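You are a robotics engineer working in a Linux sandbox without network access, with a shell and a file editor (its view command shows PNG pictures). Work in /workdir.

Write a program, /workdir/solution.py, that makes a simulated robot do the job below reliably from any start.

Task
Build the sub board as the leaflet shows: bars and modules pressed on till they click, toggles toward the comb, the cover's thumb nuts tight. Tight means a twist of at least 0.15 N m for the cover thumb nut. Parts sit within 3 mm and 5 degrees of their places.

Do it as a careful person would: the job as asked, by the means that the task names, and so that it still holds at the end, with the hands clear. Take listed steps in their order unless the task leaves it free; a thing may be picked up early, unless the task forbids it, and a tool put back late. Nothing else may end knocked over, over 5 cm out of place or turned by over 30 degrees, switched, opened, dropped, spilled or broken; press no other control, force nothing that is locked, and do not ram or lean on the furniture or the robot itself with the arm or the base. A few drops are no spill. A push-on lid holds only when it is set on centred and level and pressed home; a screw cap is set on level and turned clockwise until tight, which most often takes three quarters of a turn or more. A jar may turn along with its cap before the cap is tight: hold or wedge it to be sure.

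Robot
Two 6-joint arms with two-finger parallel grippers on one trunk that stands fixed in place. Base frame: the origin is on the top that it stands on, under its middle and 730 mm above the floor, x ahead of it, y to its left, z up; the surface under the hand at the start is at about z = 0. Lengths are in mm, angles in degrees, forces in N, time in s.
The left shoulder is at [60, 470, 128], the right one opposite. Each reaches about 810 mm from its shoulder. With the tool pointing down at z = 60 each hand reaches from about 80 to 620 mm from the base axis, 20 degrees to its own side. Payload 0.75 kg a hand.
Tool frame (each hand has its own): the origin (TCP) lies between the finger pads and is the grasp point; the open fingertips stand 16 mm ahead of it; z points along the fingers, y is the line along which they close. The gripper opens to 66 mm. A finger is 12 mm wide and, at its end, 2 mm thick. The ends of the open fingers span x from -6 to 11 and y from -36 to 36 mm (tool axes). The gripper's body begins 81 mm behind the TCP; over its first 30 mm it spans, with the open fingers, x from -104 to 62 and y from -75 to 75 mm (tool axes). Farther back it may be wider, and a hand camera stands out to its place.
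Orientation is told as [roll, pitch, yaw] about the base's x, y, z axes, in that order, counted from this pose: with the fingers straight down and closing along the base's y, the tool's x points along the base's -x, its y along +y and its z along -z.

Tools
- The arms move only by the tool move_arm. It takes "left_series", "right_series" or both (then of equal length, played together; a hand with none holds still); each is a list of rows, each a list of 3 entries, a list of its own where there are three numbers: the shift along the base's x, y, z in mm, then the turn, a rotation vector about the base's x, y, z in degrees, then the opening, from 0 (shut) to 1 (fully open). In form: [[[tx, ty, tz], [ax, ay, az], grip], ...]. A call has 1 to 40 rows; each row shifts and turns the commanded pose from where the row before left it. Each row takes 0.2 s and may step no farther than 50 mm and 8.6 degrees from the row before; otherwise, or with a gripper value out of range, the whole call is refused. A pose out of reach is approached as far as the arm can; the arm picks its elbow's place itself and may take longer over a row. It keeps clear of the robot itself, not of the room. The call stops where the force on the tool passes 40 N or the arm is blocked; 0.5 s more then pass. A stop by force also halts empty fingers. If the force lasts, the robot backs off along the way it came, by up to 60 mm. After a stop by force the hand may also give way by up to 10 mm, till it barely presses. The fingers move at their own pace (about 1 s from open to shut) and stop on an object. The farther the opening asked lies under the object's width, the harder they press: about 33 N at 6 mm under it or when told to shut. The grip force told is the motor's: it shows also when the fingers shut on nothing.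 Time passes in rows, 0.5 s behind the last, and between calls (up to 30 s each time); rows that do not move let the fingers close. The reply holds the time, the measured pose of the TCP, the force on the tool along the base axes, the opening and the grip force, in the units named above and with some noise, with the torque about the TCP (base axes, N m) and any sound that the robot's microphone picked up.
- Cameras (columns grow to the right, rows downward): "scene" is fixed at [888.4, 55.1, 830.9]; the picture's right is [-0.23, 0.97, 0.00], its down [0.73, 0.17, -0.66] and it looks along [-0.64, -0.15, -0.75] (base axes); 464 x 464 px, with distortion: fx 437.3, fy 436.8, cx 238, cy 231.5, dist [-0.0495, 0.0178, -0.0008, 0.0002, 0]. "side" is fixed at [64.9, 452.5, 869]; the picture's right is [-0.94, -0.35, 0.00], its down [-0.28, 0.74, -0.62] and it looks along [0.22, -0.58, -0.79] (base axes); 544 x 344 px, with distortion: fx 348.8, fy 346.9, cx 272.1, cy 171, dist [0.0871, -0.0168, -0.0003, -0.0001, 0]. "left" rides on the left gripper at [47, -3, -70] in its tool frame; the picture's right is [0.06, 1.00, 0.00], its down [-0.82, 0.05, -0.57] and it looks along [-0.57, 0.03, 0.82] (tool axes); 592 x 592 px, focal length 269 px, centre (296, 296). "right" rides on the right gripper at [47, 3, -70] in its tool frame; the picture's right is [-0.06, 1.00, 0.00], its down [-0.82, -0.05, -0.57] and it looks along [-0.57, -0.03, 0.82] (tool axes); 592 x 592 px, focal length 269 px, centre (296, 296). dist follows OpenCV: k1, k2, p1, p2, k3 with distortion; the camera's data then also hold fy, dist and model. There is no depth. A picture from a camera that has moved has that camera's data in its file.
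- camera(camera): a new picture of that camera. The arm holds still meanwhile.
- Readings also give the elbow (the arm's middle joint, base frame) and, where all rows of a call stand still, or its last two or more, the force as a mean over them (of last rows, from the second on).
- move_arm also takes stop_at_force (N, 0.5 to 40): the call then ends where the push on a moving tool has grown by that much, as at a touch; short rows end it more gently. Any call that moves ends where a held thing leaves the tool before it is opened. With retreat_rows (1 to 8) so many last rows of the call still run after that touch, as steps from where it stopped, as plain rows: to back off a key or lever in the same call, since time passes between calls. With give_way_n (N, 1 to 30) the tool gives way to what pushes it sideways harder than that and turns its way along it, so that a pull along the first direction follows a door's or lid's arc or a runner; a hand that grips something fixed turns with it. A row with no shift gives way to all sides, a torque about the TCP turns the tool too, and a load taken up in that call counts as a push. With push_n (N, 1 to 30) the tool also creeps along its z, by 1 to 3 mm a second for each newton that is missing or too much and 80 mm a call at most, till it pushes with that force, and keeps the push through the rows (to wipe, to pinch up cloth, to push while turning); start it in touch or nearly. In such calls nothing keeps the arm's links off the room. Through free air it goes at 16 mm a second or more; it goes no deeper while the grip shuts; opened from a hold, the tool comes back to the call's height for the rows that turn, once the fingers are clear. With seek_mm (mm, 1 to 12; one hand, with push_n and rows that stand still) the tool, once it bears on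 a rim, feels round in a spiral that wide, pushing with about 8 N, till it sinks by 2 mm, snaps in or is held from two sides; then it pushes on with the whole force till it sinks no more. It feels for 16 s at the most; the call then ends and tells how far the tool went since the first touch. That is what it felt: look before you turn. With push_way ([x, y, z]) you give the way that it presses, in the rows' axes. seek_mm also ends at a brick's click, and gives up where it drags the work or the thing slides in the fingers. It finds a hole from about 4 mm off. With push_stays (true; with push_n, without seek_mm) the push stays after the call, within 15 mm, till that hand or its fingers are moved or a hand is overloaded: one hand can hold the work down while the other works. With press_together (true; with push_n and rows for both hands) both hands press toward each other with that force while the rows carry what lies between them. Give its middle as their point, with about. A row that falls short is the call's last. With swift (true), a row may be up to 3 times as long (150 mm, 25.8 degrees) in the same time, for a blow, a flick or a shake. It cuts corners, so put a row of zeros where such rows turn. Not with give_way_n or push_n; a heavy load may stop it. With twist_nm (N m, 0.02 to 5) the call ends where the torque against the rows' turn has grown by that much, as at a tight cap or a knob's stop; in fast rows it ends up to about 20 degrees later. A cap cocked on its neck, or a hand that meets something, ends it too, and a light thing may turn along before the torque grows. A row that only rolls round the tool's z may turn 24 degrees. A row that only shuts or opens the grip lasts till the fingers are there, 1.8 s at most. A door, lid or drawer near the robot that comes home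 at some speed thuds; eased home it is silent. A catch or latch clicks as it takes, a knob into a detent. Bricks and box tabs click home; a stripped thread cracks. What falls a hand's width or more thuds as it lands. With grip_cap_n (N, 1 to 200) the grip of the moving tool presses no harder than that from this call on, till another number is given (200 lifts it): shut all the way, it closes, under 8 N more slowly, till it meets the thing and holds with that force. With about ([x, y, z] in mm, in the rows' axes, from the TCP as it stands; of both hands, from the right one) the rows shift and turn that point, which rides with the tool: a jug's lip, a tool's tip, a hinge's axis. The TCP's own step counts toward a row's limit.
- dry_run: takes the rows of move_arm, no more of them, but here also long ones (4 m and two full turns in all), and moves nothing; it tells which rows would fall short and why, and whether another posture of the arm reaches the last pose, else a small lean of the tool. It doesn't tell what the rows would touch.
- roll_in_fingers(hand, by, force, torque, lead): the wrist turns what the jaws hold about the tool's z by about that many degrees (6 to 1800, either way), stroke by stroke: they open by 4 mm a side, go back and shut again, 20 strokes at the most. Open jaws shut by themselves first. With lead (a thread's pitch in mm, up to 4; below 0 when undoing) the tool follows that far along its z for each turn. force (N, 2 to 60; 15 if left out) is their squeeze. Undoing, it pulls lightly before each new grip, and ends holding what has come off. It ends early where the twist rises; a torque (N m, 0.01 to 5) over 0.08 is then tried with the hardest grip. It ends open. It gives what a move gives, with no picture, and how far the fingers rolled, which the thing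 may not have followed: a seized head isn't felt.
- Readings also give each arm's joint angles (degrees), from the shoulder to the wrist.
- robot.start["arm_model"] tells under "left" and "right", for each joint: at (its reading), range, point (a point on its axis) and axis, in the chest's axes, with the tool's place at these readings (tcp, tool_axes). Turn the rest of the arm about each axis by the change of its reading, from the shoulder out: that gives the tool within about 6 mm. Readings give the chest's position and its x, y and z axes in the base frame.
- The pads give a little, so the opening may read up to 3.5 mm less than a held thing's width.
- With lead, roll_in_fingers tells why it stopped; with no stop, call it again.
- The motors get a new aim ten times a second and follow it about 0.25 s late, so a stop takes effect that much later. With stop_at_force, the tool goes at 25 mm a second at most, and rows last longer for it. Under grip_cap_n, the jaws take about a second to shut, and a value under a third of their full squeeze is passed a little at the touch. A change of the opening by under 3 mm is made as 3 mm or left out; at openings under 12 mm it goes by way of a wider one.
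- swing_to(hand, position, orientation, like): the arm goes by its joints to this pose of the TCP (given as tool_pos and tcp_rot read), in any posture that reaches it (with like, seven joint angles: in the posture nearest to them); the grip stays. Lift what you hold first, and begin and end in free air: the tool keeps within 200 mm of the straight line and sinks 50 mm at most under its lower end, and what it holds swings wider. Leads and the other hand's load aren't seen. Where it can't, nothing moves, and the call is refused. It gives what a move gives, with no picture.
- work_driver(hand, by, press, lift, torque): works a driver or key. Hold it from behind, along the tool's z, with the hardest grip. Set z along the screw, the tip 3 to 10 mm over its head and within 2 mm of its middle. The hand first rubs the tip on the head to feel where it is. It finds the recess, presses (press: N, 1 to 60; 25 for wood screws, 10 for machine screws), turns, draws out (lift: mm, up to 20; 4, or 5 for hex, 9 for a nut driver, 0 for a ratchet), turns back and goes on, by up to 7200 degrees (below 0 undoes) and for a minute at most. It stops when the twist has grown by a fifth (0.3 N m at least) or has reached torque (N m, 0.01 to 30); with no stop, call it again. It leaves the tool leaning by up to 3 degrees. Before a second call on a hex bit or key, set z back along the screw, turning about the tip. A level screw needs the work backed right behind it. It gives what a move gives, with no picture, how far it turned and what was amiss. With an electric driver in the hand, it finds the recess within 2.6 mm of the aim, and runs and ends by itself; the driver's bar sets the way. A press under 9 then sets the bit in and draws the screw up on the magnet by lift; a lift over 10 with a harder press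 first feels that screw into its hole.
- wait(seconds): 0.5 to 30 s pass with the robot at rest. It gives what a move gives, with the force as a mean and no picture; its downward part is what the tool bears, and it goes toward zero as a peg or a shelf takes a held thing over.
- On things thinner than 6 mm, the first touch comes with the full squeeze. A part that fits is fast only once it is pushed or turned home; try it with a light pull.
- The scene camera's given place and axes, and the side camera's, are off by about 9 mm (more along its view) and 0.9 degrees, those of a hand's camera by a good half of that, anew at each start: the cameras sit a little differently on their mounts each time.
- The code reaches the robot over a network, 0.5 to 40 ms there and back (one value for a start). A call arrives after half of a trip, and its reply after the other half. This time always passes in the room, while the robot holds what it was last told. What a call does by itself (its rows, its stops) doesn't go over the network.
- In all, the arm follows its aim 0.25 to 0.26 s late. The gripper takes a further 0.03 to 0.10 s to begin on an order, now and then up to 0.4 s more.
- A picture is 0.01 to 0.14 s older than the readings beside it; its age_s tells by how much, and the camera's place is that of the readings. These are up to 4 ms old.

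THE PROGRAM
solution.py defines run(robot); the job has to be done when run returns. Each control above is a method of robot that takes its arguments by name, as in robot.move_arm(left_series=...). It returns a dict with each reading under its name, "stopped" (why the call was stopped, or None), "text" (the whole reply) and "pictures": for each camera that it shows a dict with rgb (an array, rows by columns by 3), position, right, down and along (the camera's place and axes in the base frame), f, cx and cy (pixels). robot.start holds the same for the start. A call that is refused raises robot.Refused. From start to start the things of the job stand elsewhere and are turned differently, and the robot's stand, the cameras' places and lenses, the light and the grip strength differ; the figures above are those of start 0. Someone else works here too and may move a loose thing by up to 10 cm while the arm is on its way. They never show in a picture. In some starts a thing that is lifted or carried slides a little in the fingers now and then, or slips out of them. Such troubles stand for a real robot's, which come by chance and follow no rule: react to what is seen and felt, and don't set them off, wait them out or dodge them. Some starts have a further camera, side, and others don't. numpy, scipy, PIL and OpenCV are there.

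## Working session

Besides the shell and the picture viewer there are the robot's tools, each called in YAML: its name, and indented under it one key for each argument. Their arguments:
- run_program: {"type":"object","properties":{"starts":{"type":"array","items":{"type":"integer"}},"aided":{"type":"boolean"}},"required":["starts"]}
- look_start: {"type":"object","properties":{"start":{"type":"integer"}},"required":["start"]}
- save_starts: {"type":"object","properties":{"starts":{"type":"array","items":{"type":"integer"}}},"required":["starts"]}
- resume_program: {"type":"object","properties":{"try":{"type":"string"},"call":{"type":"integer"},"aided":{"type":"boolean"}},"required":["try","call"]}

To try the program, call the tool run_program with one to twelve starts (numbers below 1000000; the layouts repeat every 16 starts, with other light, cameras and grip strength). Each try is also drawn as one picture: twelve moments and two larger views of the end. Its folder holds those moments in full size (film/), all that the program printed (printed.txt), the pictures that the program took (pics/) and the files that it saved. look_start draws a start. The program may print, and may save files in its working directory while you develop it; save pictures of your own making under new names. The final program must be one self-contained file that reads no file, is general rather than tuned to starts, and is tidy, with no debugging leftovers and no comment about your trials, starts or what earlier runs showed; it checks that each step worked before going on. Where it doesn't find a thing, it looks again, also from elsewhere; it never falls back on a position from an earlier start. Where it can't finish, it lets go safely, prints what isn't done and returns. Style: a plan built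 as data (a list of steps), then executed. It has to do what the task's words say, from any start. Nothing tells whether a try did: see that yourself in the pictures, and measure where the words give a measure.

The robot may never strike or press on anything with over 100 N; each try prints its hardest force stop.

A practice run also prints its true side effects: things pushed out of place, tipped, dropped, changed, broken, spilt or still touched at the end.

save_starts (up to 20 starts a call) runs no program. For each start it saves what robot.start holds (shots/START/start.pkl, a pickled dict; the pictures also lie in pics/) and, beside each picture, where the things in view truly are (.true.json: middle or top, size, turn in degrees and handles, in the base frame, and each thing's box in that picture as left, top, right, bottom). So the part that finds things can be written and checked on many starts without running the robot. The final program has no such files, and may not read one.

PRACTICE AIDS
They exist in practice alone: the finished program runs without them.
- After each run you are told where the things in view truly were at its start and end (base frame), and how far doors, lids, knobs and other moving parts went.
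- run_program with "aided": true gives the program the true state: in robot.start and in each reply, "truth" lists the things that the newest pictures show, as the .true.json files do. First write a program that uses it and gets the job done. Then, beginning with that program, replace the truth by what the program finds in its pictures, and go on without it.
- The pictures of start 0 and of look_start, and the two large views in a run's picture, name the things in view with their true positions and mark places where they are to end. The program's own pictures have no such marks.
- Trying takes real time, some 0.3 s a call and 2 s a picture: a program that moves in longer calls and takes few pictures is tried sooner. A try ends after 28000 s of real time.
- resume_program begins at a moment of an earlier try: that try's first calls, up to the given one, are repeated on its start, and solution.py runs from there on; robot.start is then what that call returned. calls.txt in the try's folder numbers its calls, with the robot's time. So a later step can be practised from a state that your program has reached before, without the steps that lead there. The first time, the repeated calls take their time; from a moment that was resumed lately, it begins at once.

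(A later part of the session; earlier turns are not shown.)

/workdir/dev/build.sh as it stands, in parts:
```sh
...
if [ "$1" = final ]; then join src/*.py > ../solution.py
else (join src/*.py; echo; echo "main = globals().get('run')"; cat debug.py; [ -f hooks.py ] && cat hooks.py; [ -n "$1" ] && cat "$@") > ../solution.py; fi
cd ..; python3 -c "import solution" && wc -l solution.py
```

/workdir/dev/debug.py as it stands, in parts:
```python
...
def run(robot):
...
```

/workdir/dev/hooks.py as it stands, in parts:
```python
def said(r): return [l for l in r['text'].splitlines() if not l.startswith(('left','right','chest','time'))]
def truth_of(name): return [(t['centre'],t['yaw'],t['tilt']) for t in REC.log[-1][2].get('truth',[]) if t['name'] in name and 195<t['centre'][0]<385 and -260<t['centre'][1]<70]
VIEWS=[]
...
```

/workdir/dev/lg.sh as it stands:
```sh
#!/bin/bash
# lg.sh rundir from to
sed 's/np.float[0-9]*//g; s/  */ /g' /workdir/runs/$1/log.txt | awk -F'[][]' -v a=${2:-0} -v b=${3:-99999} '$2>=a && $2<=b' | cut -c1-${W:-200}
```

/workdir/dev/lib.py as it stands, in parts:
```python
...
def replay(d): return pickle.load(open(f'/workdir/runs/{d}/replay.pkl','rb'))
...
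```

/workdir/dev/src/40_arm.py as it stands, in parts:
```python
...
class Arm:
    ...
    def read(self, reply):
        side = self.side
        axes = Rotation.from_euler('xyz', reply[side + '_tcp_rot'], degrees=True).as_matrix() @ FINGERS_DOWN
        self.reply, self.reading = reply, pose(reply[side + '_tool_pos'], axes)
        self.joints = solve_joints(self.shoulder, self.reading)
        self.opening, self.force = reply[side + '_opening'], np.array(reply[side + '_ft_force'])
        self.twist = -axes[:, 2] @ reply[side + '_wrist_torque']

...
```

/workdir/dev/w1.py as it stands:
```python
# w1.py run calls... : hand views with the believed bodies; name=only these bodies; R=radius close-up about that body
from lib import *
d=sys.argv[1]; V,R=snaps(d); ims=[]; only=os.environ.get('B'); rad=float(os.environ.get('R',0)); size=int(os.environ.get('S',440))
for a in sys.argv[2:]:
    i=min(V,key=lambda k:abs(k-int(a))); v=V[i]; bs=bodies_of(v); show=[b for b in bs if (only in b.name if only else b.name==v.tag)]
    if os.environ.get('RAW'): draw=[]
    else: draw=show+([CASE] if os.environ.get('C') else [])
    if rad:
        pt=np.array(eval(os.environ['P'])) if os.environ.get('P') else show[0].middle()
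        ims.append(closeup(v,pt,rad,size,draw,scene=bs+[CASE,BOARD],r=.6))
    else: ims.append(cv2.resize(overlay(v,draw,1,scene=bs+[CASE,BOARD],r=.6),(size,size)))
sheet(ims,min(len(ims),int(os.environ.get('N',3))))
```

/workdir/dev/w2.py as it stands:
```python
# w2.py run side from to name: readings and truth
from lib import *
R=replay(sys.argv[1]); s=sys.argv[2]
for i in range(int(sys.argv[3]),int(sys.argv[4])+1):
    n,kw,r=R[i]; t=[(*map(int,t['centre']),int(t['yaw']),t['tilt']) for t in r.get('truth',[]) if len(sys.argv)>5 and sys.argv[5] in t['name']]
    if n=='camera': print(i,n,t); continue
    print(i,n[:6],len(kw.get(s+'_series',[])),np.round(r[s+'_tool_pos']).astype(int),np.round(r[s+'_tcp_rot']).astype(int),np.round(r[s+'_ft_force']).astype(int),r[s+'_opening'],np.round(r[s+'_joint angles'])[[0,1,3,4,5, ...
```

```bash
cd /workdir/dev; cat > w3.py <<'EOF'
from lib import *
import collections
C=collections.Counter(); ex={}
for d in sys.argv[1:]:
    for i,(n,kw,r) in enumerate(replay(d)):
        for l in r.get('text','').splitlines():
            if re.match(r'(left_|right_|chest|time|stops so)',l): continue
            k=re.sub(r'-?[\d.]+','#',l); C[n,k]+=1; ex.setdefault((n,k),(d,i,l))
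for k,c in C.most_common(): print(c,k[0],ex[k][0],ex[k][1],ex[k][2][:330])
EOF
python3 w3.py 020_start0 020_start3 020_start5 020_start10 015_start0 015_start3 013_start129 2>&1 | grep -v "picture\|^[0-9]* camera" | head -30; python3 w2.py 020_start3 right 56 64 entry | cut -c1-170; W=150 ./lg.sh 020_start3 55 70; grep -n "def said" debug.py
```

```text
4787 move_arm 020_start0 11 right joints allow a turn about the tool's z of: [110.0, -230.0]
1144 move_arm 020_start0 3 left joints allow a turn about the tool's z of: [210.0, -140.0]
47 move_arm 020_start0 191 heard: snap
40 move_arm 020_start10 523 left hand out of reach, approached as far as the arm can: row 5 (row 5: the arm is stretched; short by 8.0 mm and 1.0 degrees)
36 move_arm 020_start10 458 stopped in row 4 (left hand): the force on the tool passed its limit at 40 N (the readings are from after the stop); the commanded pose is now the measured one
20 move_arm 015_start0 178 left hand out of reach, approached as far as the arm can: row 17 (row 17: the arm would meet the robot's body; short by 18.0 mm and 4.0 degrees)
14 move_arm 020_start10 558 left hand out of reach, approached as far as the arm can: row 4 (row 4: joint 5 at its end (1 is at the shoulder); short by 16.0 mm and 0.0 degrees)
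11 move_arm 020_start3 60 right hand out of reach, approached as far as the arm can: row 16 (row 16: the arm would meet the robot's body; short by 1.0 mm and 3.0 degrees)
10 move_arm 020_start0 958 stopped in row 2 (right hand): the force on the tool passed its limit at 40 N (the readings are from after the stop); the commanded pose is now the measured one
4 move_arm 015_start0 185 heard: thud
4 roll_in_fingers 015_start0 1070 fingers rolled: 156.0
4 roll_in_fingers 015_start0 1070 strokes: 5
2 move_arm 020_start10 575 stopped in row 11 (left hand): the arm was blocked; the commanded pose is now the measured one
1 swing_to 020_start10 554 stopped (left hand): the force on the tool passed its limit at 111 N (the readings are from after the stop); the commanded pose is now the measured one
1 move_arm 020_start10 582 stopped in row 21 (left hand): the arm was blocked (hand on something outside); the commanded pose is now the measured one
1 move_arm 015_start0 787 stopped in row 6 (right hand): the held thing left the tool; the commanded pose is now the measured one
1 roll_in_fingers 015_start0 1070 stopped: the arm has no room for the strokes
1 move_arm 015_start0 1071 right hand out of reach, approached as far as the arm can: row 7 (row 7: joint 6 at its end (1 is at the shoulder); short by 4.0 mm and 1.0 degrees)
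1 roll_in_fingers 015_start0 1135 stopped: the twist at the wrist rose to the torque asked for
56 move_a 18 [349 -39  89] [ -3  -6 178] [3 4 2] 65.8 [  54   36   63    6   82 -125] [(376, -38, 35, -90, 0), (134, -292, 12, -88, 0), (196, -483, 27, -45, 0)]
57 camera [(376, -38, 35, -90, 0), (134, -292, 12, -88, 0), (196, -483, 27, -45, 0)]
58 move_a 26 [ 225 -459   96] [13 -1 55] [1 0 3] 65.8 [ -5 -24 141   8  74 -63] [(376, -38, 35, -90, 0), (134, -292, 12, -88, 0), (196, -483, 27, -45, 0)]
59 camera [(376, -38, 35, -90, 0), (134, -292, 12, -88, 0), (196, -483, 27, -45, 0)]
60 move_a 19 [ 202 -474  104] [  4   4 -44] [ 5 -1  2] 65.8 [-10 -38 147   6  72  32] [(376, -38, 35, -90, 0), (134, -292, 12, -88, 0), (196, -483, 27, -45, 0)]
61 move_a 11 [ 200 -472  106] [  4   4 -50] [1 1 5] 65.8 [ -9 -39 147   6  73  39] [(376, -38, 35, -90, 0), (134, -292, 12, -88, 0), (196, -483, 27, -45, 0)]
62 move_a 11 [ 200 -474  107] [  4   5 -50] [0 0 5] 65.8 [-11 -39 147   6  73  37] [(376, -38, 35, -90, 0), (134, -292, 12, -88, 0), (196, -483, 27, -45, 0)]
63 move_a 8 [ 215 -478   98] [ 6 -4 -5] [2 0 2] 65.8 [-12 -39 149   7  66 -10] [(376, -38, 35, -90, 0), (134, -292, 12, -88, 0), (196, -483, 27, -45, 0)]
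64 swing_ 0 [ 214 -477   97] [ 6 -4 -5] [0 0 4] 65.8 [-12 -38 149   7  66 -10] [(376, -38, 35, -90, 0), (134, -292, 12, -88, 0), (196, -483, 27, -45, 0)]
[57] RESULT cable entry 1 0.67 [-0.34 -0.08 -0.31 0.01 -0.61 -0.12] [([376.0, -38.0, 35.0], -90.0, 0)]
[57] CHECKPOINT cable entry
[57] LEG cable entry 2 right (0, 0, 15) True [ 196.04 -483.15 15. ] [376.6 -93. 26.4] 0.07
[62] MISHAP cable entry the way is blocked
[62] LEG cable entry 2 right (0, 0, 15) False [ 196.04 -483.15 15. ] [ 120. -210. -0.1] 30.00
[67] examine cable entry 2 [((0.94), (0.71)), ((0.93), (0.67))] [0.97] [ 0.14 -0.35 -0.1 0.08 0.08 0.66]
[70] descent [ 0.97 0.76 0.54 -0.08 -0.19 -0.44] [ 1.8 -0.7 4.1]
```

```bash
cd /workdir/dev; python3 - <<'EOF'
p='hooks.py'; s=open(p).read()
s=s.replace("if not l.startswith(('left','right','chest','time'))","if not l.startswith(('left_','right_','chest','time','left joints','right joints'))")
s=s.replace("[(t['centre'],t['yaw'],t['tilt']) for","[(*map(int,t['centre']),int(t['yaw']),t['tilt']) for")
open(p,'w').write(s)
EOF
W=150 ./lg.sh 020_start0 | awk '/CHECKPOINT earth bar/{f=1} f' | head -62
```

```text
[199] CHECKPOINT earth bar
[199] LEG neutral bar right (-2, -20, 13) False [475.32 -16.61 22.24] [ 120. -253.17 34.5 ] 29.63
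[203] examine neutral bar [((0.92), (0.66))] [0.9] [ 0.33 0.58 -0.51 0.1 4.76 0.36]
[206] descent [ 1.23 1.43 0.09 -0.11 -0.07 0. ] [0.7 1.8 1.8]
[209] grip 24.90 26 [ 0.41 0.69 -0.33 0.15 -0.21 0.02] [ 0.49 0.5 0.31 -0.09 0.01 -0.04]
[211] in hand neutral bar 0.51 0.72 [-0.87 -0.2 -0.44 0.01 -0.05 -0.08] [ 1.49 -0.38 0.24 -0.22 -4.59 -0.35]
[213] in hand neutral bar 0.77 0.77 [ 0.3 0.01 -0.02 0.03 -0.2 0.07] [ 0.2 -0.02 0.16 0.13 -0.51 0.12]
[215] set down [ 0. -0.45 -1.05 0.09 0.56 -0.6 ] [-1.8 -1.8 15. ]
[216] set down [-0.22 -0.66 -0.98 0.14 0.97 -0.62] [-0.9 -6.4 17.8]
[217] set down [-0.23 -0.73 -0.95 0.25 1.18 -0.55] [ 1.4 -8.6 30. ]
[220] LEG neutral bar right (0, 0, 13) False [ 120. -253.17 34.5 ] [ 120. -140. 0.] 45.00
[225] examine neutral bar [((0.79), (0.56))] [0.79] [ 0.62 0.22 -0.01 -1.25 -0.86 -0.03]
[228] descent [0.21 0.97 0.51 0.15 0.1 0.02] [0.7 1.1 3.6]
[229] grip 12.80 14 [ 0.42 1.28 1.26 0.35 0.03 -0.01] [-0.2 -0.28 -0.79 -0.2 0.07 0.03]
[231] in hand neutral bar 0.50 0.52 [0.21 0.16 0.36 0.13 0. 0.27] [ 0.17 0.12 0.46 0.09 -0.03 0.58]
[233] in hand neutral bar 0.53 0.64 [ 0.22 0.07 -0.18 0.03 -0.07 0.14] [-0.16 -0.09 -2.09 0.16 -1.21 0.32]
[235] set down [-1.56 -2.5 -0.86 -0.47 0.72 0.21] [-2.3 -2.8 14.1]
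[236] set down [-2.04 -3.55 -1.29 -0.77 1.02 -0.06] [-2.5 -2.5 17.8]
[237] set down [-2.28 -4.47 -1.06 -1.01 1.12 -0.19] [ 1.7 -5.8 23.5]
[240] LEG neutral bar right (0, 0, 13) True [ 120. -140. 0.] [ 348. -136. 18.9] 0.00
[245] examine neutral bar [((0.2), (0.54))] [0.11] [-3.88 1.43 -0.37 0.33 0.14 0.47]
[248] descent [ 0.69 -0.58 0.58 -0.01 -0.22 -0.08] [-0.3 1.3 3.5]
[249] grip 13.00 14 [ 0.92 -1.04 0.79 -0.18 -0.32 -0.08] [-0.21 0.41 -0.2 0.17 0.11 0. ]
[251] in hand neutral bar 0.49 0.52 [-0.17 0.06 -0.56 -0.02 -0.12 0.44] [-0.57 0.17 -0.35 -0.22 -0.75 0.92]
[253] in hand neutral bar 0.53 0.57 [-0.13 0.15 -0.62 0. -0.16 0.36] [-1.7 0.29 0.62 -0.26 -2.02 0.76]
[255] in hand neutral bar 0.54 0.55 [ 0.25 0.17 -0.97 -0.01 0.13 0.32] [ 0.44 0.2 -1.23 -0.12 0.33 0.56]
[257] lined up 2 [ 0.4 -0.05 -1.74 -0.08 -0.1 0.02]
[258] sunk [-0.83 -1.39 -4.58 -0.38 0.21 0.24] [-1.4 0. 15.9] False
[259] wiggled [-0.29 -0.86 -2.17 -0.29 0.31 -0.05] [ 1.6 2.6 10.3]
[260] bear [-0.06 0.03 -2.18 -0.29 0.31 -0.05] [-3.5 -4.4 13.2] False
[261] bear [-0.03 0.02 -2.09 -0.28 0.21 0.04] [-3.3 -4.5 16.2] False
[262] bear [ 0.04 0.08 -2.11 -0.08 0.02 0.03] [-3.2 -3.9 16.4] False
[263] bear [ 0.01 0.07 -2.04 0.23 -0.17 0.02] [-2.9 -3.6 18.9] False
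[264] bear [ 0.01 0.17 -1.94 0.23 -0.17 0.03] [ 3.6 3.4 26.2] False
[265] bear [-0.09 0.17 -1.84 0.23 -0.17 0.03] [ 0.5 1.3 33.4] False
[266] in hand neutral bar 0.29 0.62 [ 0.35 0.08 -0.58 -0.02 -0.2 0. ] [-1.73 0.3 -0.81 -0.53 -6.4 0.31]
[266] by vision [-0.01 2.63 1.9 6.31 0.82 0.01] [([348.0, -126.0, 35.0], 90.0, 5)]
[268] in hand neutral bar 0.61 0.64 [ 0.08 0.02 -0.13 -0.03 -0.29 -0.02] [-0.55 0.12 0.12 -0.23 -1.48 -0.06]
[275] lined up 6 [ 1.18 0.47 2.64 0.08 -0.31 0.04]
[276] sunk [-0.55 -0.48 -3.97 -0.34 0.19 -0.3 ] [-1.8 0.4 13. ] False
[277] wiggled [-0.58 -0.54 -1.37 -0.23 0.3 -0.01] [-1.7 -0.4 10.1]
[278] bear [ 0.03 0.02 -1.38 -0.23 0.3 -0.11] [-1.6 -1. 12.4] False
[279] bear [-0. 0.04 -1.3 -0.13 0.1 -0.09] [-4.3 -4.8 13.6] False
[280] bear [ 0.01 0.15 -1.15 0.29 -0.19 0.03] [-2.6 -4.8 17. ] False
[281] bear [-0.09 0.15 -1.15 0.29 -0.19 0.03] [ 2.3 4.2 23.8] False
[282] bear [-0.06 0.19 -1.12 0.08 0.01 -0.08] [-0.7 0.2 25.6] False
[283] bear [-0.16 0.16 -1.01 -0.02 0.01 -0.08] [-2. -1.7 30.4] False
[284] bear [-0.16 0.16 -0.91 -0.02 0.01 -0.08] [-3.2 -2.6 32. ] False
[285] bear [-0.16 0.16 -0.91 -0.02 0.01 -0.08] [-3. -1.8 35.4] False
[286] in hand neutral bar 0.32 0.61 [-0.11 -0.04 -0.22 -0.04 -0.1 -0.08] [-0.78 0.09 -1.14 -0.62 -6.08 -0.31]
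[286] by vision [0.38 1.34 2.17 5.74 0.62 0.32] [([349.0, -127.0, 35.0], 90.0, 5)]
[288] in hand neutral bar 0.60 0.62 [ 0.44 0.06 -0.34 -0.01 -0.18 -0.07] [-0.86 0.15 0.2 -0.17 -2.36 -0.13]
[291] lined up 3 [-0.22 -0.2 -0.06 -0.03 -0.13 0.08]
[292] sunk [-1.21 -0.06 -5.42 0.06 0.27 -0.29] [ 0.2 0.6 18.2] False
[293] wiggled [-1.87 -1.24 -5.11 -0.52 1.06 0.46] [-0.5 -0.1 15.3]
[294] sunk [-1.93 -1.3 -5.25 -0.33 0.67 0.23] [-3.3 -5.3 6.1] False
[295] wiggled [-2.77 -1.91 -4.85 -0.34 0.47 -0.03] [-0.2 2.3 11.6]
[296] sunk [-2.8 -2.03 -4.82 -0.44 0.76 -0.08] [ 3.2 6. 13.5] False
[297] wiggled [-0.64 0.05 -3.99 -0.12 0.48 0.47] [ 0. 1.9 15.6]
[298] sunk [-0.57 -0.02 -3.85 -0.32 0.58 0.56] [ 0.3 2.7 15. ] False
[300] in hand neutral bar 0.54 0.59 [ 0.83 0.12 -1.03 -0.01 -0.28 0.11] [ 0.55 0.14 -1.26 -0.07 -1.24 0.23]
[301] lined up 1 [ 0.02 0.37 -1.34 0.04 0.14 -0.24]
```

```bash
cd /workdir/dev; python3 w2.py 020_start0 right 236 250 neutral | cut -c1-150; B=neutral R=75 python3 w1.py 020_start0 231 233 242 245 251 255
```

```text
236 move_a 4 [ 111 -137   17] [ -2 -44  34] [-2 -2 18] 12.8 [104  10 138 -72  44 131] [(123, -136, 13, 30, 0)]
237 move_a 5 [ 111 -136   17] [ -2 -44  34] [ 2 -6 24] 12.8 [104  10 138 -73  44 132] [(123, -135, 13, 30, 0)]
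238 move_a 4 [ 112 -135   17] [ -2 -45  34] [-2 -1  8] 12.8 [105  10 138 -73  44 132] [(123, -134, 13, 31, 0)]
239 move_a 1 [ 112 -136   14] [ -2 -44  34] [-1  2  1] 35.9 [104  10 138 -73  44 132] [(123, -134, 13, 31, 0)]
240 move_a 6 [ 110 -134   49] [ -1 -45  34] [ 1  0 -6] 35.9 [105   4 137 -67  47 123] [(123, -134, 13, 31, 0)]
241 move_a 1 [ 110 -134   50] [ -1 -45  34] [ 1 -2 -4] 65.8 [105   4 136 -67  47 123] [(123, -134, 13, 31, 0)]
242 move_a 17 [ 127 -144  108] [  2   0 -58] [-1 -2 -4] 65.8 [ 79  -1 115  -1  65 138] [(123, -134, 13, 31, 0)]
243 camera [(123, -134, 13, 31, 0)]
244 move_a 14 [ 122 -135   50] [ 0 -2 32] [0 0 2] 65.8 [ 80   6 118  -2  55  49] [(123, -134, 13, 31, 0)]
245 camera [(123, -134, 13, 31, 0)]
246 move_a 1 [ 122 -135   49] [ 0 -2 32] [0 2 2] 35.9 [ 80   6 118  -2  55  49] [(123, -134, 13, 31, 0)]
247 move_a 3 [ 118 -133   39] [ 0 -2 32] [0 2 4] 35.9 [ 81   7 119  -2  52  50] [(123, -134, 13, 31, 0)]
248 move_a 4 [ 116 -134   21] [ 0 -1 33] [0 1 4] 35.9 [ 81  10 121  -1  49  49] [(123, -134, 13, 31, 0)]
249 move_a 1 [ 116 -133   20] [ 0 -1 33] [1 3 7] 13.0 [ 81  10 121  -1  49  49] [(123, -133, 13, 30, 0)]
250 move_a 6 [ 115 -134   51] [ 0 -2 32] [ 0  0 -6] 13.0 [ 81   6 119  -1  54  50] [(122, -134, 43, 29, 0)]
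```

View /workdir/v/a.png

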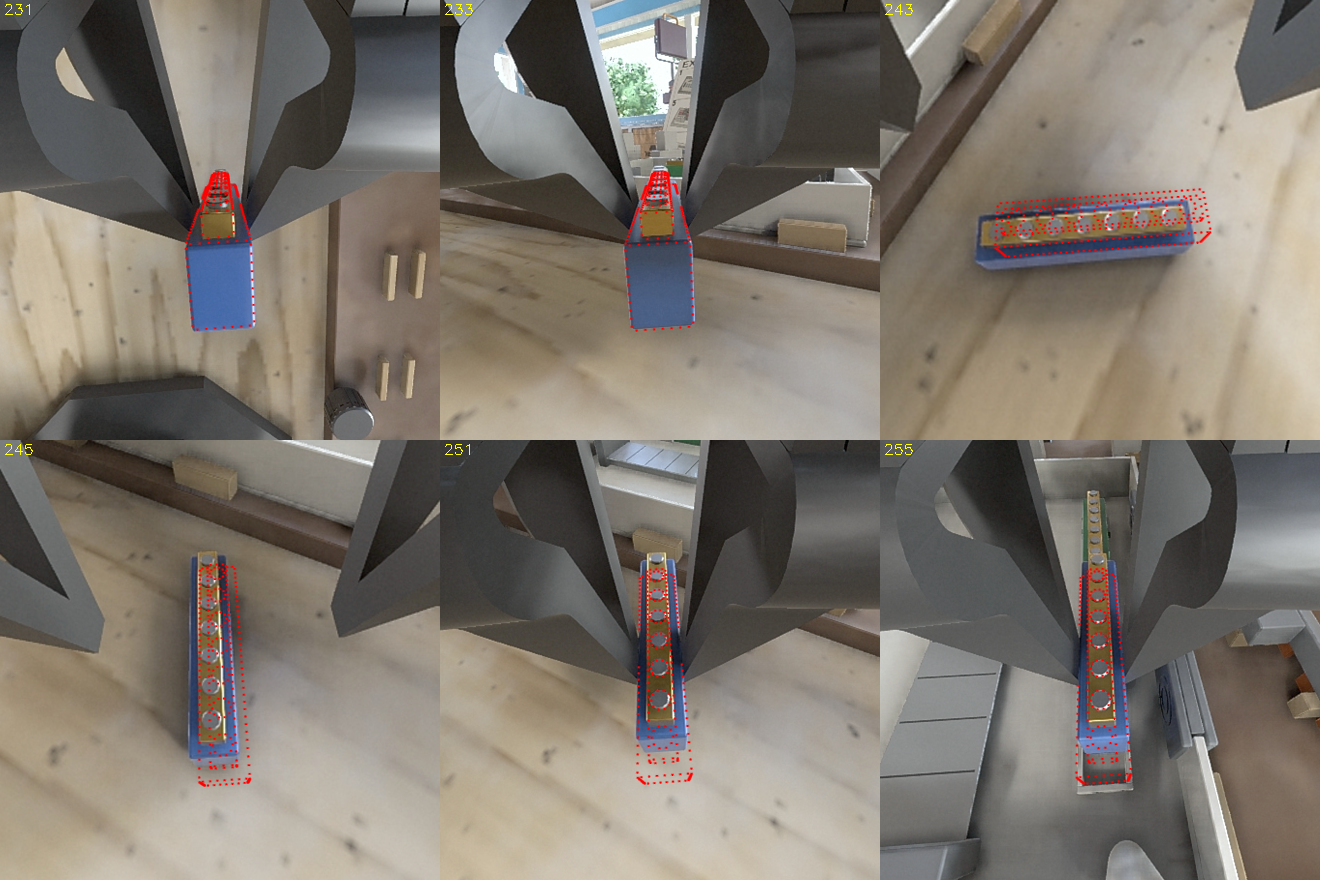

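```bash
cd /workdir/dev; W=170 ./lg.sh 020_start10 136 175 | cut -c1-170;  W=170 ./lg.sh 020_start10 225 255; echo; W=170 ./lg.sh 020_start3 237 300 | grep -v "bear\|sunk"; echo;  W=170 ./lg.sh 020_start5 735 768
```

```text
[139] examine earth bar [((0.4), (0.58))] [0.51] [ 0.08 -0.27 0.42 -0.23 0.16 -0.24]
[142] descent [ 0.22 -0.35 -2.19 -0.43 0.16 0.04] [2.8 2.7 3.6]
[145] grip 0.00 14 [-1.09 -0.87 1.01 -0.14 -0.16 -0.26] [ 0.18 0.92 -0.06 0.3 -0. -0.1 ]
[147] MISHAP earth bar the fingers did not get hold of it
[147] LEG earth bar right (0, 0, 13) True [ 483.01 -156.3 15.77] [348. -50. 18.9] 0.29
[152] examine earth bar [((-0.91), (0.08))] [-0.94] [-5.19 2.4 2.31 0.38 -4.5 1.83]
[152] local search None
[156] seek earth bar 483.05 -156.26 []
[160] seek earth bar 483.05 -156.26 []
[164] seek earth bar 440 -200 []
[168] seek earth bar 440 -20 []
[172] seek earth bar 290 -90 [('earth bar', array([461.52, -96.93, 28.37]))]
[172] LEG earth bar right (0, 0, 13) True [461.49 -96.93 15.2 ] [348. -50. 18.9] 0.17
[226] descent [-0.45 -0.42 0.35 0.05 -0.08 0.05] [-2.1 -0.4 5.9]
[227] grip 24.90 26 [-0.69 -1.02 0.28 -0.03 0.12 -0.13] [ 0.2 0.55 0.03 0.08 -0.2 0.17]
[229] in hand neutral bar 0.66 0.68 [-0.56 0.29 -0.62 0.23 -0.12 0.26] [-0.54 0.2 -0.79 0.4 -0.23 0.45]
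[231] in hand neutral bar 0.62 0.65 [-0.42 0.39 -0.83 0.17 0.07 0.11] [-0.31 0.36 -1.2 0.33 0.17 0.12]
[233] set down [-0.65 -0.36 -0.34 0.09 -0.06 -0.02] [ 0.4 3.3 13.6]
[236] LEG neutral bar right (0, 0, 13) False [ 133.17 -240. 34.5 ] [ 120. -240. 0.] 60.00
[241] examine neutral bar [((0.25), (0.63))] [-0.26] [ 0.07 0.47 0.39 -0.04 1.17 0.72]
[241] local search None
[245] seek neutral bar 120.00 -240.00 [('neutral bar', array([ 120.52, -238.89, 34.28]))]
[245] LEG neutral bar right (0, 0, 13) False [ 133.69 -239.13 34.27] [ 120. -240. -0.] 59.98
[249] examine neutral bar [((0.17), (0.58))] [-0.31] [-0.31 -0.33 0.95 -0.18 -0.07 1.14]
[249] local search None
[253] seek neutral bar 120.52 -238.89 [('neutral bar', array([ 120.44, -238.97, 34.38]))]
[253] LEG neutral bar right (0, 0, 13) False [ 133.61 -239.32 34.34] [ 120. -240. 0.] 59.82

[237] RESULT earth bar 0.69 [-0.16 0.08 0.26 -0.1 0.49 -0.2 ] [([348.0, -50.0, 32.0], 90.0, 0)]
[237] CHECKPOINT earth bar
[241] seek neutral bar 240 -290 [('neutral bar', array([462.98, -87.32, 33.48]))]
[241] LEG neutral bar right (0, 0, 13) False [463.62 -86.5 46.61] [ 108.59 -233.41 34.5 ] 26.28
[245] examine neutral bar [((-0.45), (0.22))] [-0.64] [ 9. -1.48 -8.27 1.89 10.74 4.9 ]
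[245] local search None
[249] seek neutral bar 462.98 -87.32 []
[253] seek neutral bar 462.98 -87.32 []
[257] seek neutral bar 440 -20 []
[261] seek neutral bar 440 -200 []
[265] seek neutral bar 290 -90 [('neutral bar', array([483.01, -70.14, 28.3 ]))]
[265] LEG neutral bar right (0, 0, 13) True [482.95 -70.11 15.13] [ 348. -136. 18.9] 7.77
[269] examine neutral bar [((0.41), (0.64))] [0.45] [ 0.84 -0.33 0.61 -0.61 -2.44 -0.51]
[272] descent [-0.05 -0.72 -4.93 -0.48 0.42 0.16] [2.9 2.3 3.2]
[273] MISHAP neutral bar the fingers did not get hold of it
[273] LEG neutral bar right (0, 0, 13) False [483.79 -70.44 15.74] [ 120. -140. 0.] 14.67
[278] examine neutral bar [((0.43), (0.63))] [0.42] [ 0.98 -0.02 -0.19 -0.02 -2.53 0.19]
[281] descent [-1.51 -1.16 -5.14 -0.23 0.56 -0.04] [2.7 2.2 3. ]
[282] MISHAP neutral bar the fingers did not get hold of it
[282] LEG neutral bar right (0, 0, 13) True [484.77 -70.46 15.55] [ 348. -136. 18.9] 4.76
[287] examine neutral bar [((0.41), (0.6))] [0.42] [-1.95 0.44 0.13 0.74 5.05 0.35]
[290] descent [-0.87 -0.39 -0.05 0.18 0.03 0.24] [1.8 2.4 3.6]
[291] grip 12.70 14 [-0.55 -0.14 0.96 0.28 -0.07 0.24] [-0.29 -0.22 -1.01 -0.1 0.1 0.01]
[293] in hand neutral bar 0.62 0.64 [ 0.43 0.21 -0.29 -0.01 0.1 -0.06] [ 0.66 0.35 -0.54 -0.2 0.39 -0.15]
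[295] in hand neutral bar 0.67 0.69 [-0.02 0.13 0.15 -0.09 -0.12 0.15] [-0.29 0.3 0.29 -0.54 -0.59 0.19]
[297] in hand neutral bar 0.66 0.68 [ 0.05 0.17 0.02 -0.11 -0.12 0.15] [ 0.5 0.59 -0.38 -1.08 0.38 0.29]
[299] lined up 2 [-0.4 -0.13 0.16 0.09 -0. 0.11]

[737] descent [ 0.09 -0.36 -1.01 -0.11 0.1 0.13] [0.5 0.2 2.4]
[738] grip 18.90 20 [ 0.85 -0.36 -0.22 -0.11 -0.09 0.03] [-0.7 0. -0.79 0.01 0.2 0.1 ]
[740] in hand comb busbar 0.69 0.74 [-0.78 -0.01 -0.43 -0.02 -0.07 0.22] [-0.95 -0.03 -0.61 0.1 -0.95 0.33]
[742] in hand comb busbar 0.56 0.58 [-0.27 -0.09 0.33 0.03 0.04 -0.11] [-0.36 -0.1 0.82 -0.02 0.99 -0.17]
[744] in hand comb busbar 0.34 0.35 [-0.49 -0.06 -0.01 -0.08 0.06 0.05] [ 2.48 -0.25 8.55 -0.24 12.4 0.25]
[746] lined up 2 [-0.15 0.25 0.24 0.16 -0.34 0.18]
[747] sunk [ 0.02 -0.02 -3.21 0.17 -0.13 0.2 ] [0.6 1. 2.6] False
[748] bear [ 0.95 -0.09 -1.63 0.17 -0.03 -0.1 ] [0.8 0.2 6.9] False
[749] bear [ 0.85 -0.22 -1.13 0.07 -0.03 -0.1 ] [1.3 1.5 8.8] False
[750] bear [ 0.95 -0.12 -0.63 0.07 -0.03 -0.1 ] [-1.3 -0.5 11.7] False
[751] bear [ 0.92 -0.12 -0.63 0.07 0.07 -0.1 ] [-1.1 -1.7 15.2] False
[752] in hand comb busbar 0.44 0.52 [-0.47 0.02 0.25 -0.05 0.08 0.1 ] [ 0.02 -0.1 2.28 0.01 3.16 -0.18]
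[752] by vision [-0.35 -0.06 -1.66 -0.13 3.02 0.38] [([244.0, -110.0, 73.0], -90.0, 0)]
[759] RESULT comb busbar 0.36 [-0.68 0.69 1.02 0.41 0.44 0.18] [([244.0, -110.0, 73.0], -90.0, 1)]
[759] MISHAP comb busbar it does not sit in its place
[759] LEG comb busbar right (-12, 0, 18.5) True [ 252.74 -110.2 61.65] [ 253.5 -111. 60.7] 0.60
[763] examine comb busbar [((0.15), (0.32))] [0.01] [-4.96 -0.34 -1.09 -0.07 13.36 -0.21]
[763] local search None
[767] seek comb busbar 243.40 -110.31 []
```

```bash
cd /workdir/dev; B=neutral R=70 python3 w1.py 020_start10 239 241 && cp ../v/a.png ../v/b.png; B=neutral R=70 python3 w1.py 020_start3 269 && cp ../v/a.png ../v/c.png;  B=comb R=75 python3 w1.py 020_start5 744 757 759 && python3 -c "
import cv2,numpy as np
a,b,c=[cv2.imread(f'/workdir/v/{k}.png') for k in 'abc']
cv2.imwrite('/workdir/v/a.png',np.vstack([np.hstack([b,c]),a]))"
```

```text
(no output)
```

View /workdir/v/a.png

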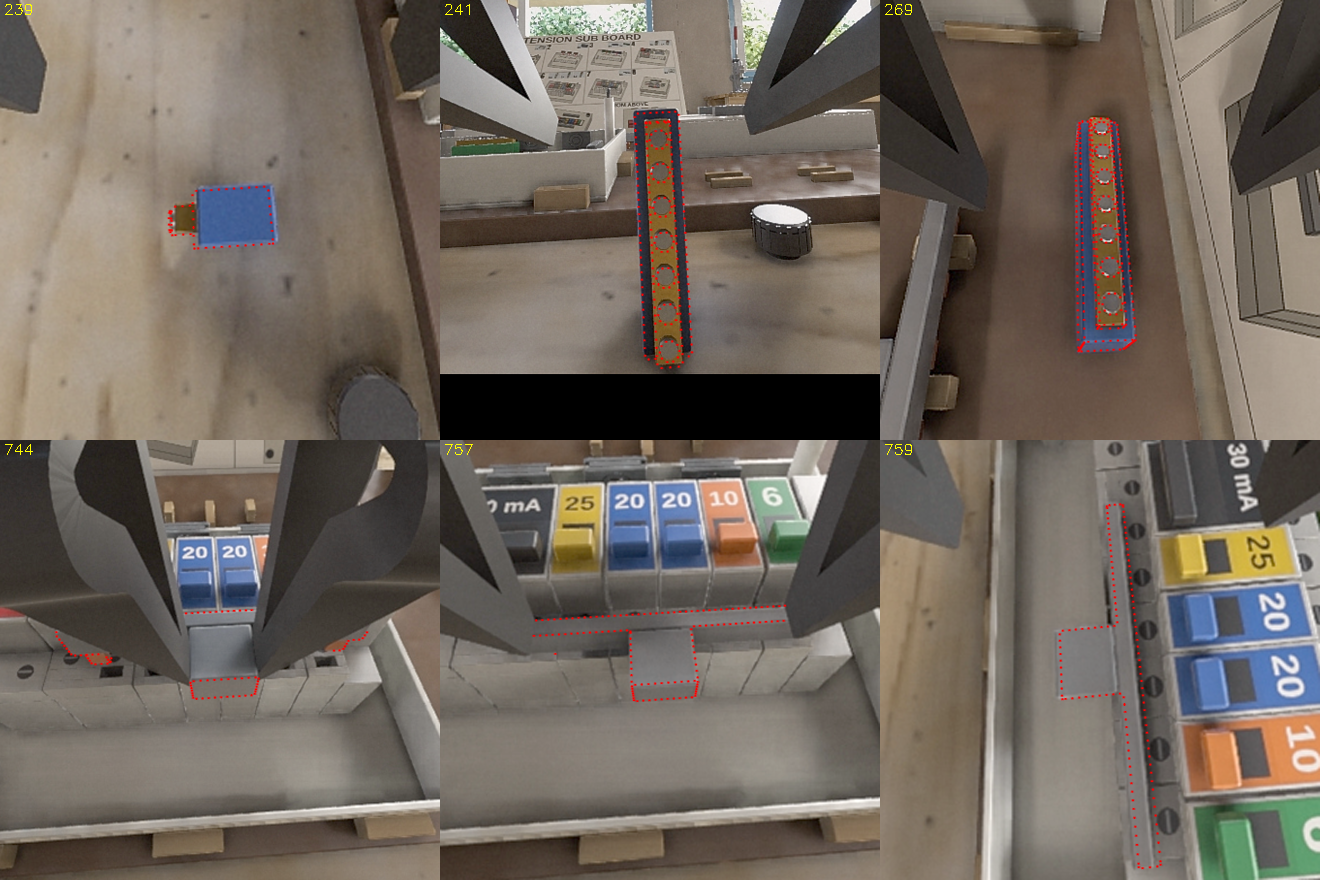

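```bash
cd /workdir/dev; cat > sm.py <<'EOF'
# sm.py run... : one line per step
import sys,re
for d in sys.argv[1:]:
    print('==',d); last=0; c={}
    for l in open(f'/workdir/runs/{d}/log.txt'):
        l=re.sub(r'\s+',' ',re.sub(r'np.float\d*','',l)); m=re.match(r'\[(\d+)\] ?(\S+)',l)
        if not m: continue
        k=m[2]; c[k]=c.get(k,0)+1
        if k=='RESULT': res=l[l.index('RESULT')+7:]
        if k=='CHECKPOINT' and 'survey' not in l:
            n=int(m[1]); res=re.sub(r'\.0\b','',res)
            tr=re.findall(r'\((?:\[)?(-?\d+), (-?\d+), (-?\d+)\]?, (-?\d+), (\d+)\)',res)
            print('%4d L%d s%d w%d M%d k%d'%(n-last,c.get('LEG',0),c.get('lined',0),c.get('wiggled',0),c.get('MISHAP',0),c.get('stroke',0)),res[:res.rindex(' [(')] if ' [(' in res else res,' '.join(','.join(t) for t in tr)); last=n; c={}
EOF
python3 sm.py 020_start0 020_start3 020_start5 020_start10
```

```text
== 020_start0
  49 L1 s1 w0 M0 k0 cable entry 1 0.66 [-0.17 -0.1 0.39 -0.53 -0.29 0.35] 376,-38,35,90,0
  33 L1 s1 w1 M0 k0 cable entry 2 0.63 [-0.31 -0.61 0.5 -0.55 -1.81 -0.01] 376,-94,38,90,3 376,-39,35,90,0
  30 L1 s1 w0 M0 k0 cable entry 0 0.60 [ 0.1 0.18 0.09 -0.55 0.67 -0.03] 377,-148,35,-90,0 376,-94,38,90,2 376,-38,35,90,0
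  87 L4 s1 w0 M0 k0 earth bar 0.68 [-0.06 0.11 0.24 0.4 -0. 0.07] 348,-50,32,90,0
 804 L9 s37 w46 M6 k0 neutral bar 0.67 [-0.44 -0.42 0.6 -1.24 1.93 0.18] 349,-135,32,90,0
  72 L3 s1 w0 M0 k0 main switch 0.63 [-0.09 0.07 0.67 -2.25 -0.22 -0.08] 289,-19,61,-90,2
  53 L2 s1 w0 M0 k0 earth leakage breaker 0.64 [ 0.24 -0. -0.16 -1.21 0.59 -0.08] 290,-56,61,-90,1
  57 L2 s1 w1 M0 k0 twenty five amp breaker 0.74 [-0.03 0.29 -0.1 0.01 0.11 0.03] 289,-83,61,-90,0
  52 L2 s1 w0 M0 k0 second twenty amp breaker 0.75 [ 0.12 0.19 -0.09 0.1 -0.11 0.14] 289,-101,61,-90,0
  54 L2 s1 w1 M0 k0 first twenty amp breaker 0.76 [ 0.33 0.53 0. -0.45 0.05 0.11] 290,-101,61,-90,0 290,-118,61,-90,0
  54 L2 s1 w0 M0 k0 ten amp breaker 0.79 [-0.63 -0.15 0.08 0.69 -0.2 -0.01] 289,-137,61,-90,1
  54 L2 s1 w0 M0 k0 six amp breaker 0.76 [-0.22 0.21 -0.02 0.2 -0.11 0.11] 289,-155,61,-90,0
  60 L3 s1 w0 M1 k0 blank module 0.75 [-0.1 -0.75 -0.47 1.72 0.17 0.02] 289,-174,57,90,1
  29 L1 s1 w0 M0 k0 comb busbar 0.45 [-1.3 0.15 1.98 0.48 -1.18 -0.66] 244,-111,73,-91,4
  36 L2 s1 w0 M0 k0 sub board cover 0.65 [-0.33 -0.41 0.36 -0.27 -1.08 0.17] 289,-93,76,-90,1
 230 L1 s1 w1 M0 k9 cover thumb nut 0 0.74 [-0.35 0.68 -3.72 0.68 -4.73 0. ] []  
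 244 L3 s2 w1 M0 k9 cover thumb nut 1 0.79 [ 0.05 0.16 -1.91 -1.14 0.44 -0. ] 354,-192,100,154,1
== 020_start3
  57 L2 s1 w0 M0 k0 cable entry 1 0.67 [-0.34 -0.08 -0.31 0.01 -0.61 -0.12] 376,-38,35,-90,0
  55 L3 s1 w0 M1 k0 cable entry 2 0.76 [-0.21 -0.23 0.17 -0.33 -2.3 0.01] 376,-38,35,-90,0 376,-93,38,90,2
  42 L4 s1 w0 M0 k0 cable entry 0 0.63 [ 0.3 0.05 -0.31 -0.4 1.05 0.08] 376,-38,35,-90,0 377,-148,35,-90,0 376,-93,38,90,2
  83 L4 s1 w0 M0 k0 earth bar 0.69 [-0.16 0.08 0.26 -0.1 0.49 -0.2 ] 348,-50,32,90,0
  74 L4 s1 w0 M2 k0 neutral bar 0.69 [-0.66 -0.37 0.61 -1.05 2.76 0.09] 348,-136,32,90,0
  51 L2 s1 w0 M0 k0 main switch 0.64 [ 0.05 -0.34 -0.04 0.74 0.3 -0.24] 288,-22,61,90,1
  55 L2 s1 w1 M0 k0 earth leakage breaker 0.74 [ 0.1 -0.95 0.84 1.78 0.22 0.22] 288,-58,61,-90,1
  91 L2 s3 w8 M0 k0 twenty five amp breaker 0.74 [ 0.42 -1. 0.74 1.58 0.34 0.16] 288,-85,61,-90,1
  51 L2 s1 w0 M0 k0 second twenty amp breaker 0.74 [ 0.16 -0.66 0.44 0.78 -0.05 0.27] 287,-103,61,-90,0
  53 L2 s1 w1 M0 k0 first twenty amp breaker 0.75 [ 0.65 -0.19 0.44 -0.12 -0.22 0.3 ] 288,-102,61,-90,0 288,-120,61,-90,1
  51 L2 s1 w0 M0 k0 ten amp breaker 0.73 [ 0.52 -0.4 0.06 0.53 -0.07 0.16] 288,-138,61,-90,0
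  57 L2 s1 w0 M0 k0 six amp breaker 0.74 [ 0.32 -0.31 -0.17 0.87 -0. 0.25] 288,-156,61,-90,0
  55 L2 s1 w0 M0 k0 blank module 0.69 [-0.13 -0.49 -1.07 1.13 0.12 0.15] 287,-174,57,-90,0
  28 L1 s1 w0 M0 k0 comb busbar 0.45 [-0.36 -0.19 0.74 -0.82 -0.38 -0.25] 243,-110,73,-90,2
  34 L1 s1 w0 M0 k0 sub board cover 0.66 [ 1.6 0.07 -0.39 -0.17 -0.85 -0.24] 289,-92,76,-90,1
 220 L1 s1 w2 M0 k9 cover thumb nut 0 0.78 [ 0.74 -0.49 -1.6 0.03 0.07 0. ] []  
 252 L1 s4 w4 M0 k10 cover thumb nut 1 0.81 [ 0.81 -1.03 -0.82 -0.13 0.23 -0. ] 353,-193,100,111,1
== 020_start5
  58 L1 s1 w1 M0 k0 cable entry 2 0.68 [ 0.5 0.57 -0.19 -0.02 -0.3 -0.24] 377,-37,35,-90,0
  29 L1 s1 w0 M0 k0 cable entry 0 0.59 [-0.34 0.56 0.4 -0.23 -1.55 -0.11] 377,-37,35,-90,0 377,-92,38,-90,1
  50 L2 s1 w0 M0 k0 cable entry 1 0.56 [-0.36 -0.64 0.51 0.64 0.71 -0.46] 377,-37,35,-90,0 377,-92,38,-90,2 377,-148,35,89,0
  66 L3 s1 w0 M0 k0 earth bar 0.61 [-0.55 0.11 0.28 -0.08 1.78 -0.1 ] 348,-50,32,90,0
  90 L4 s1 w0 M0 k0 neutral bar 0.63 [-0.74 -0.12 0.24 -0.42 2.87 -0.09] 348,-136,32,-90,0
  72 L3 s1 w1 M0 k0 main switch 0.56 [ 0.02 -0.3 -0.21 0.54 0.1 -0.1 ] 288,-21,61,90,1
  54 L2 s1 w1 M0 k0 earth leakage breaker 0.63 [ 0.23 0.42 0.2 -1.17 0.29 -0.13] 288,-57,61,-90,1
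  52 L2 s1 w1 M0 k0 twenty five amp breaker 0.79 [ 0.14 0.16 -0.07 0.11 0.13 -0.07] 288,-84,61,-90,0
  53 L2 s1 w0 M0 k0 second twenty amp breaker 0.79 [ 0.17 -0.37 0.09 1.01 0.06 -0.03] 288,-102,61,-90,1
  52 L2 s1 w1 M0 k0 first twenty amp breaker 0.78 [-0.01 0.09 0.12 0.18 0.05 0.03] 288,-102,61,-90,0 288,-120,61,-90,0
  52 L2 s1 w0 M0 k0 ten amp breaker 0.77 [-0.13 0.34 0.28 -0.24 -0.23 0. ] 288,-137,61,-90,0
  48 L2 s1 w0 M0 k0 six amp breaker 0.78 [-0.07 0.06 -0.03 0.41 0.22 -0.04] 288,-156,61,-90,0
  54 L2 s1 w0 M0 k0 blank module 0.72 [-0.1 -0.17 -0.41 0.75 0.02 -0.02] 288,-174,57,-90,1
== 020_start10
  62 L1 s1 w2 M0 k0 cable entry 2 0.71 [-0.47 -0.33 0.25 0.48 -0.15 0.17] 376,12,35,90,0
  33 L1 s1 w1 M0 k0 cable entry 0 0.69 [-0.5 -0.43 0.57 -0.76 -0.77 -0.14] 376,-44,38,-90,1 376,11,35,90,0
  40 L2 s1 w0 M0 k0 cable entry 1 0.56 [-0.09 -0.28 0.2 -0.36 0.78 -0.37] 376,-98,35,90,0 376,-44,39,-90,0 376,11,35,90,0
  66 L3 s1 w0 M1 k0 earth bar 0.68 [-0.77 -0.11 0.76 -0.42 2.87 0.4 ] 348,0,32,90,0
 152 L12 s1 w0 M0 k0 neutral bar 0.71 [-0.7 -0.16 0.24 -0.47 3.06 -0.08] 348,-86,32,-90,0
  32 L1 s1 w0 M0 k0 main switch 0.64 [ 0.14 0.29 -0.29 -0.18 0.31 0.01] 288,29,61,-90,0
  56 L2 s1 w1 M0 k0 earth leakage breaker 0.69 [ 0.12 -0.24 0.02 -0.19 0.29 -0.34] 288,-7,61,-90,0
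```

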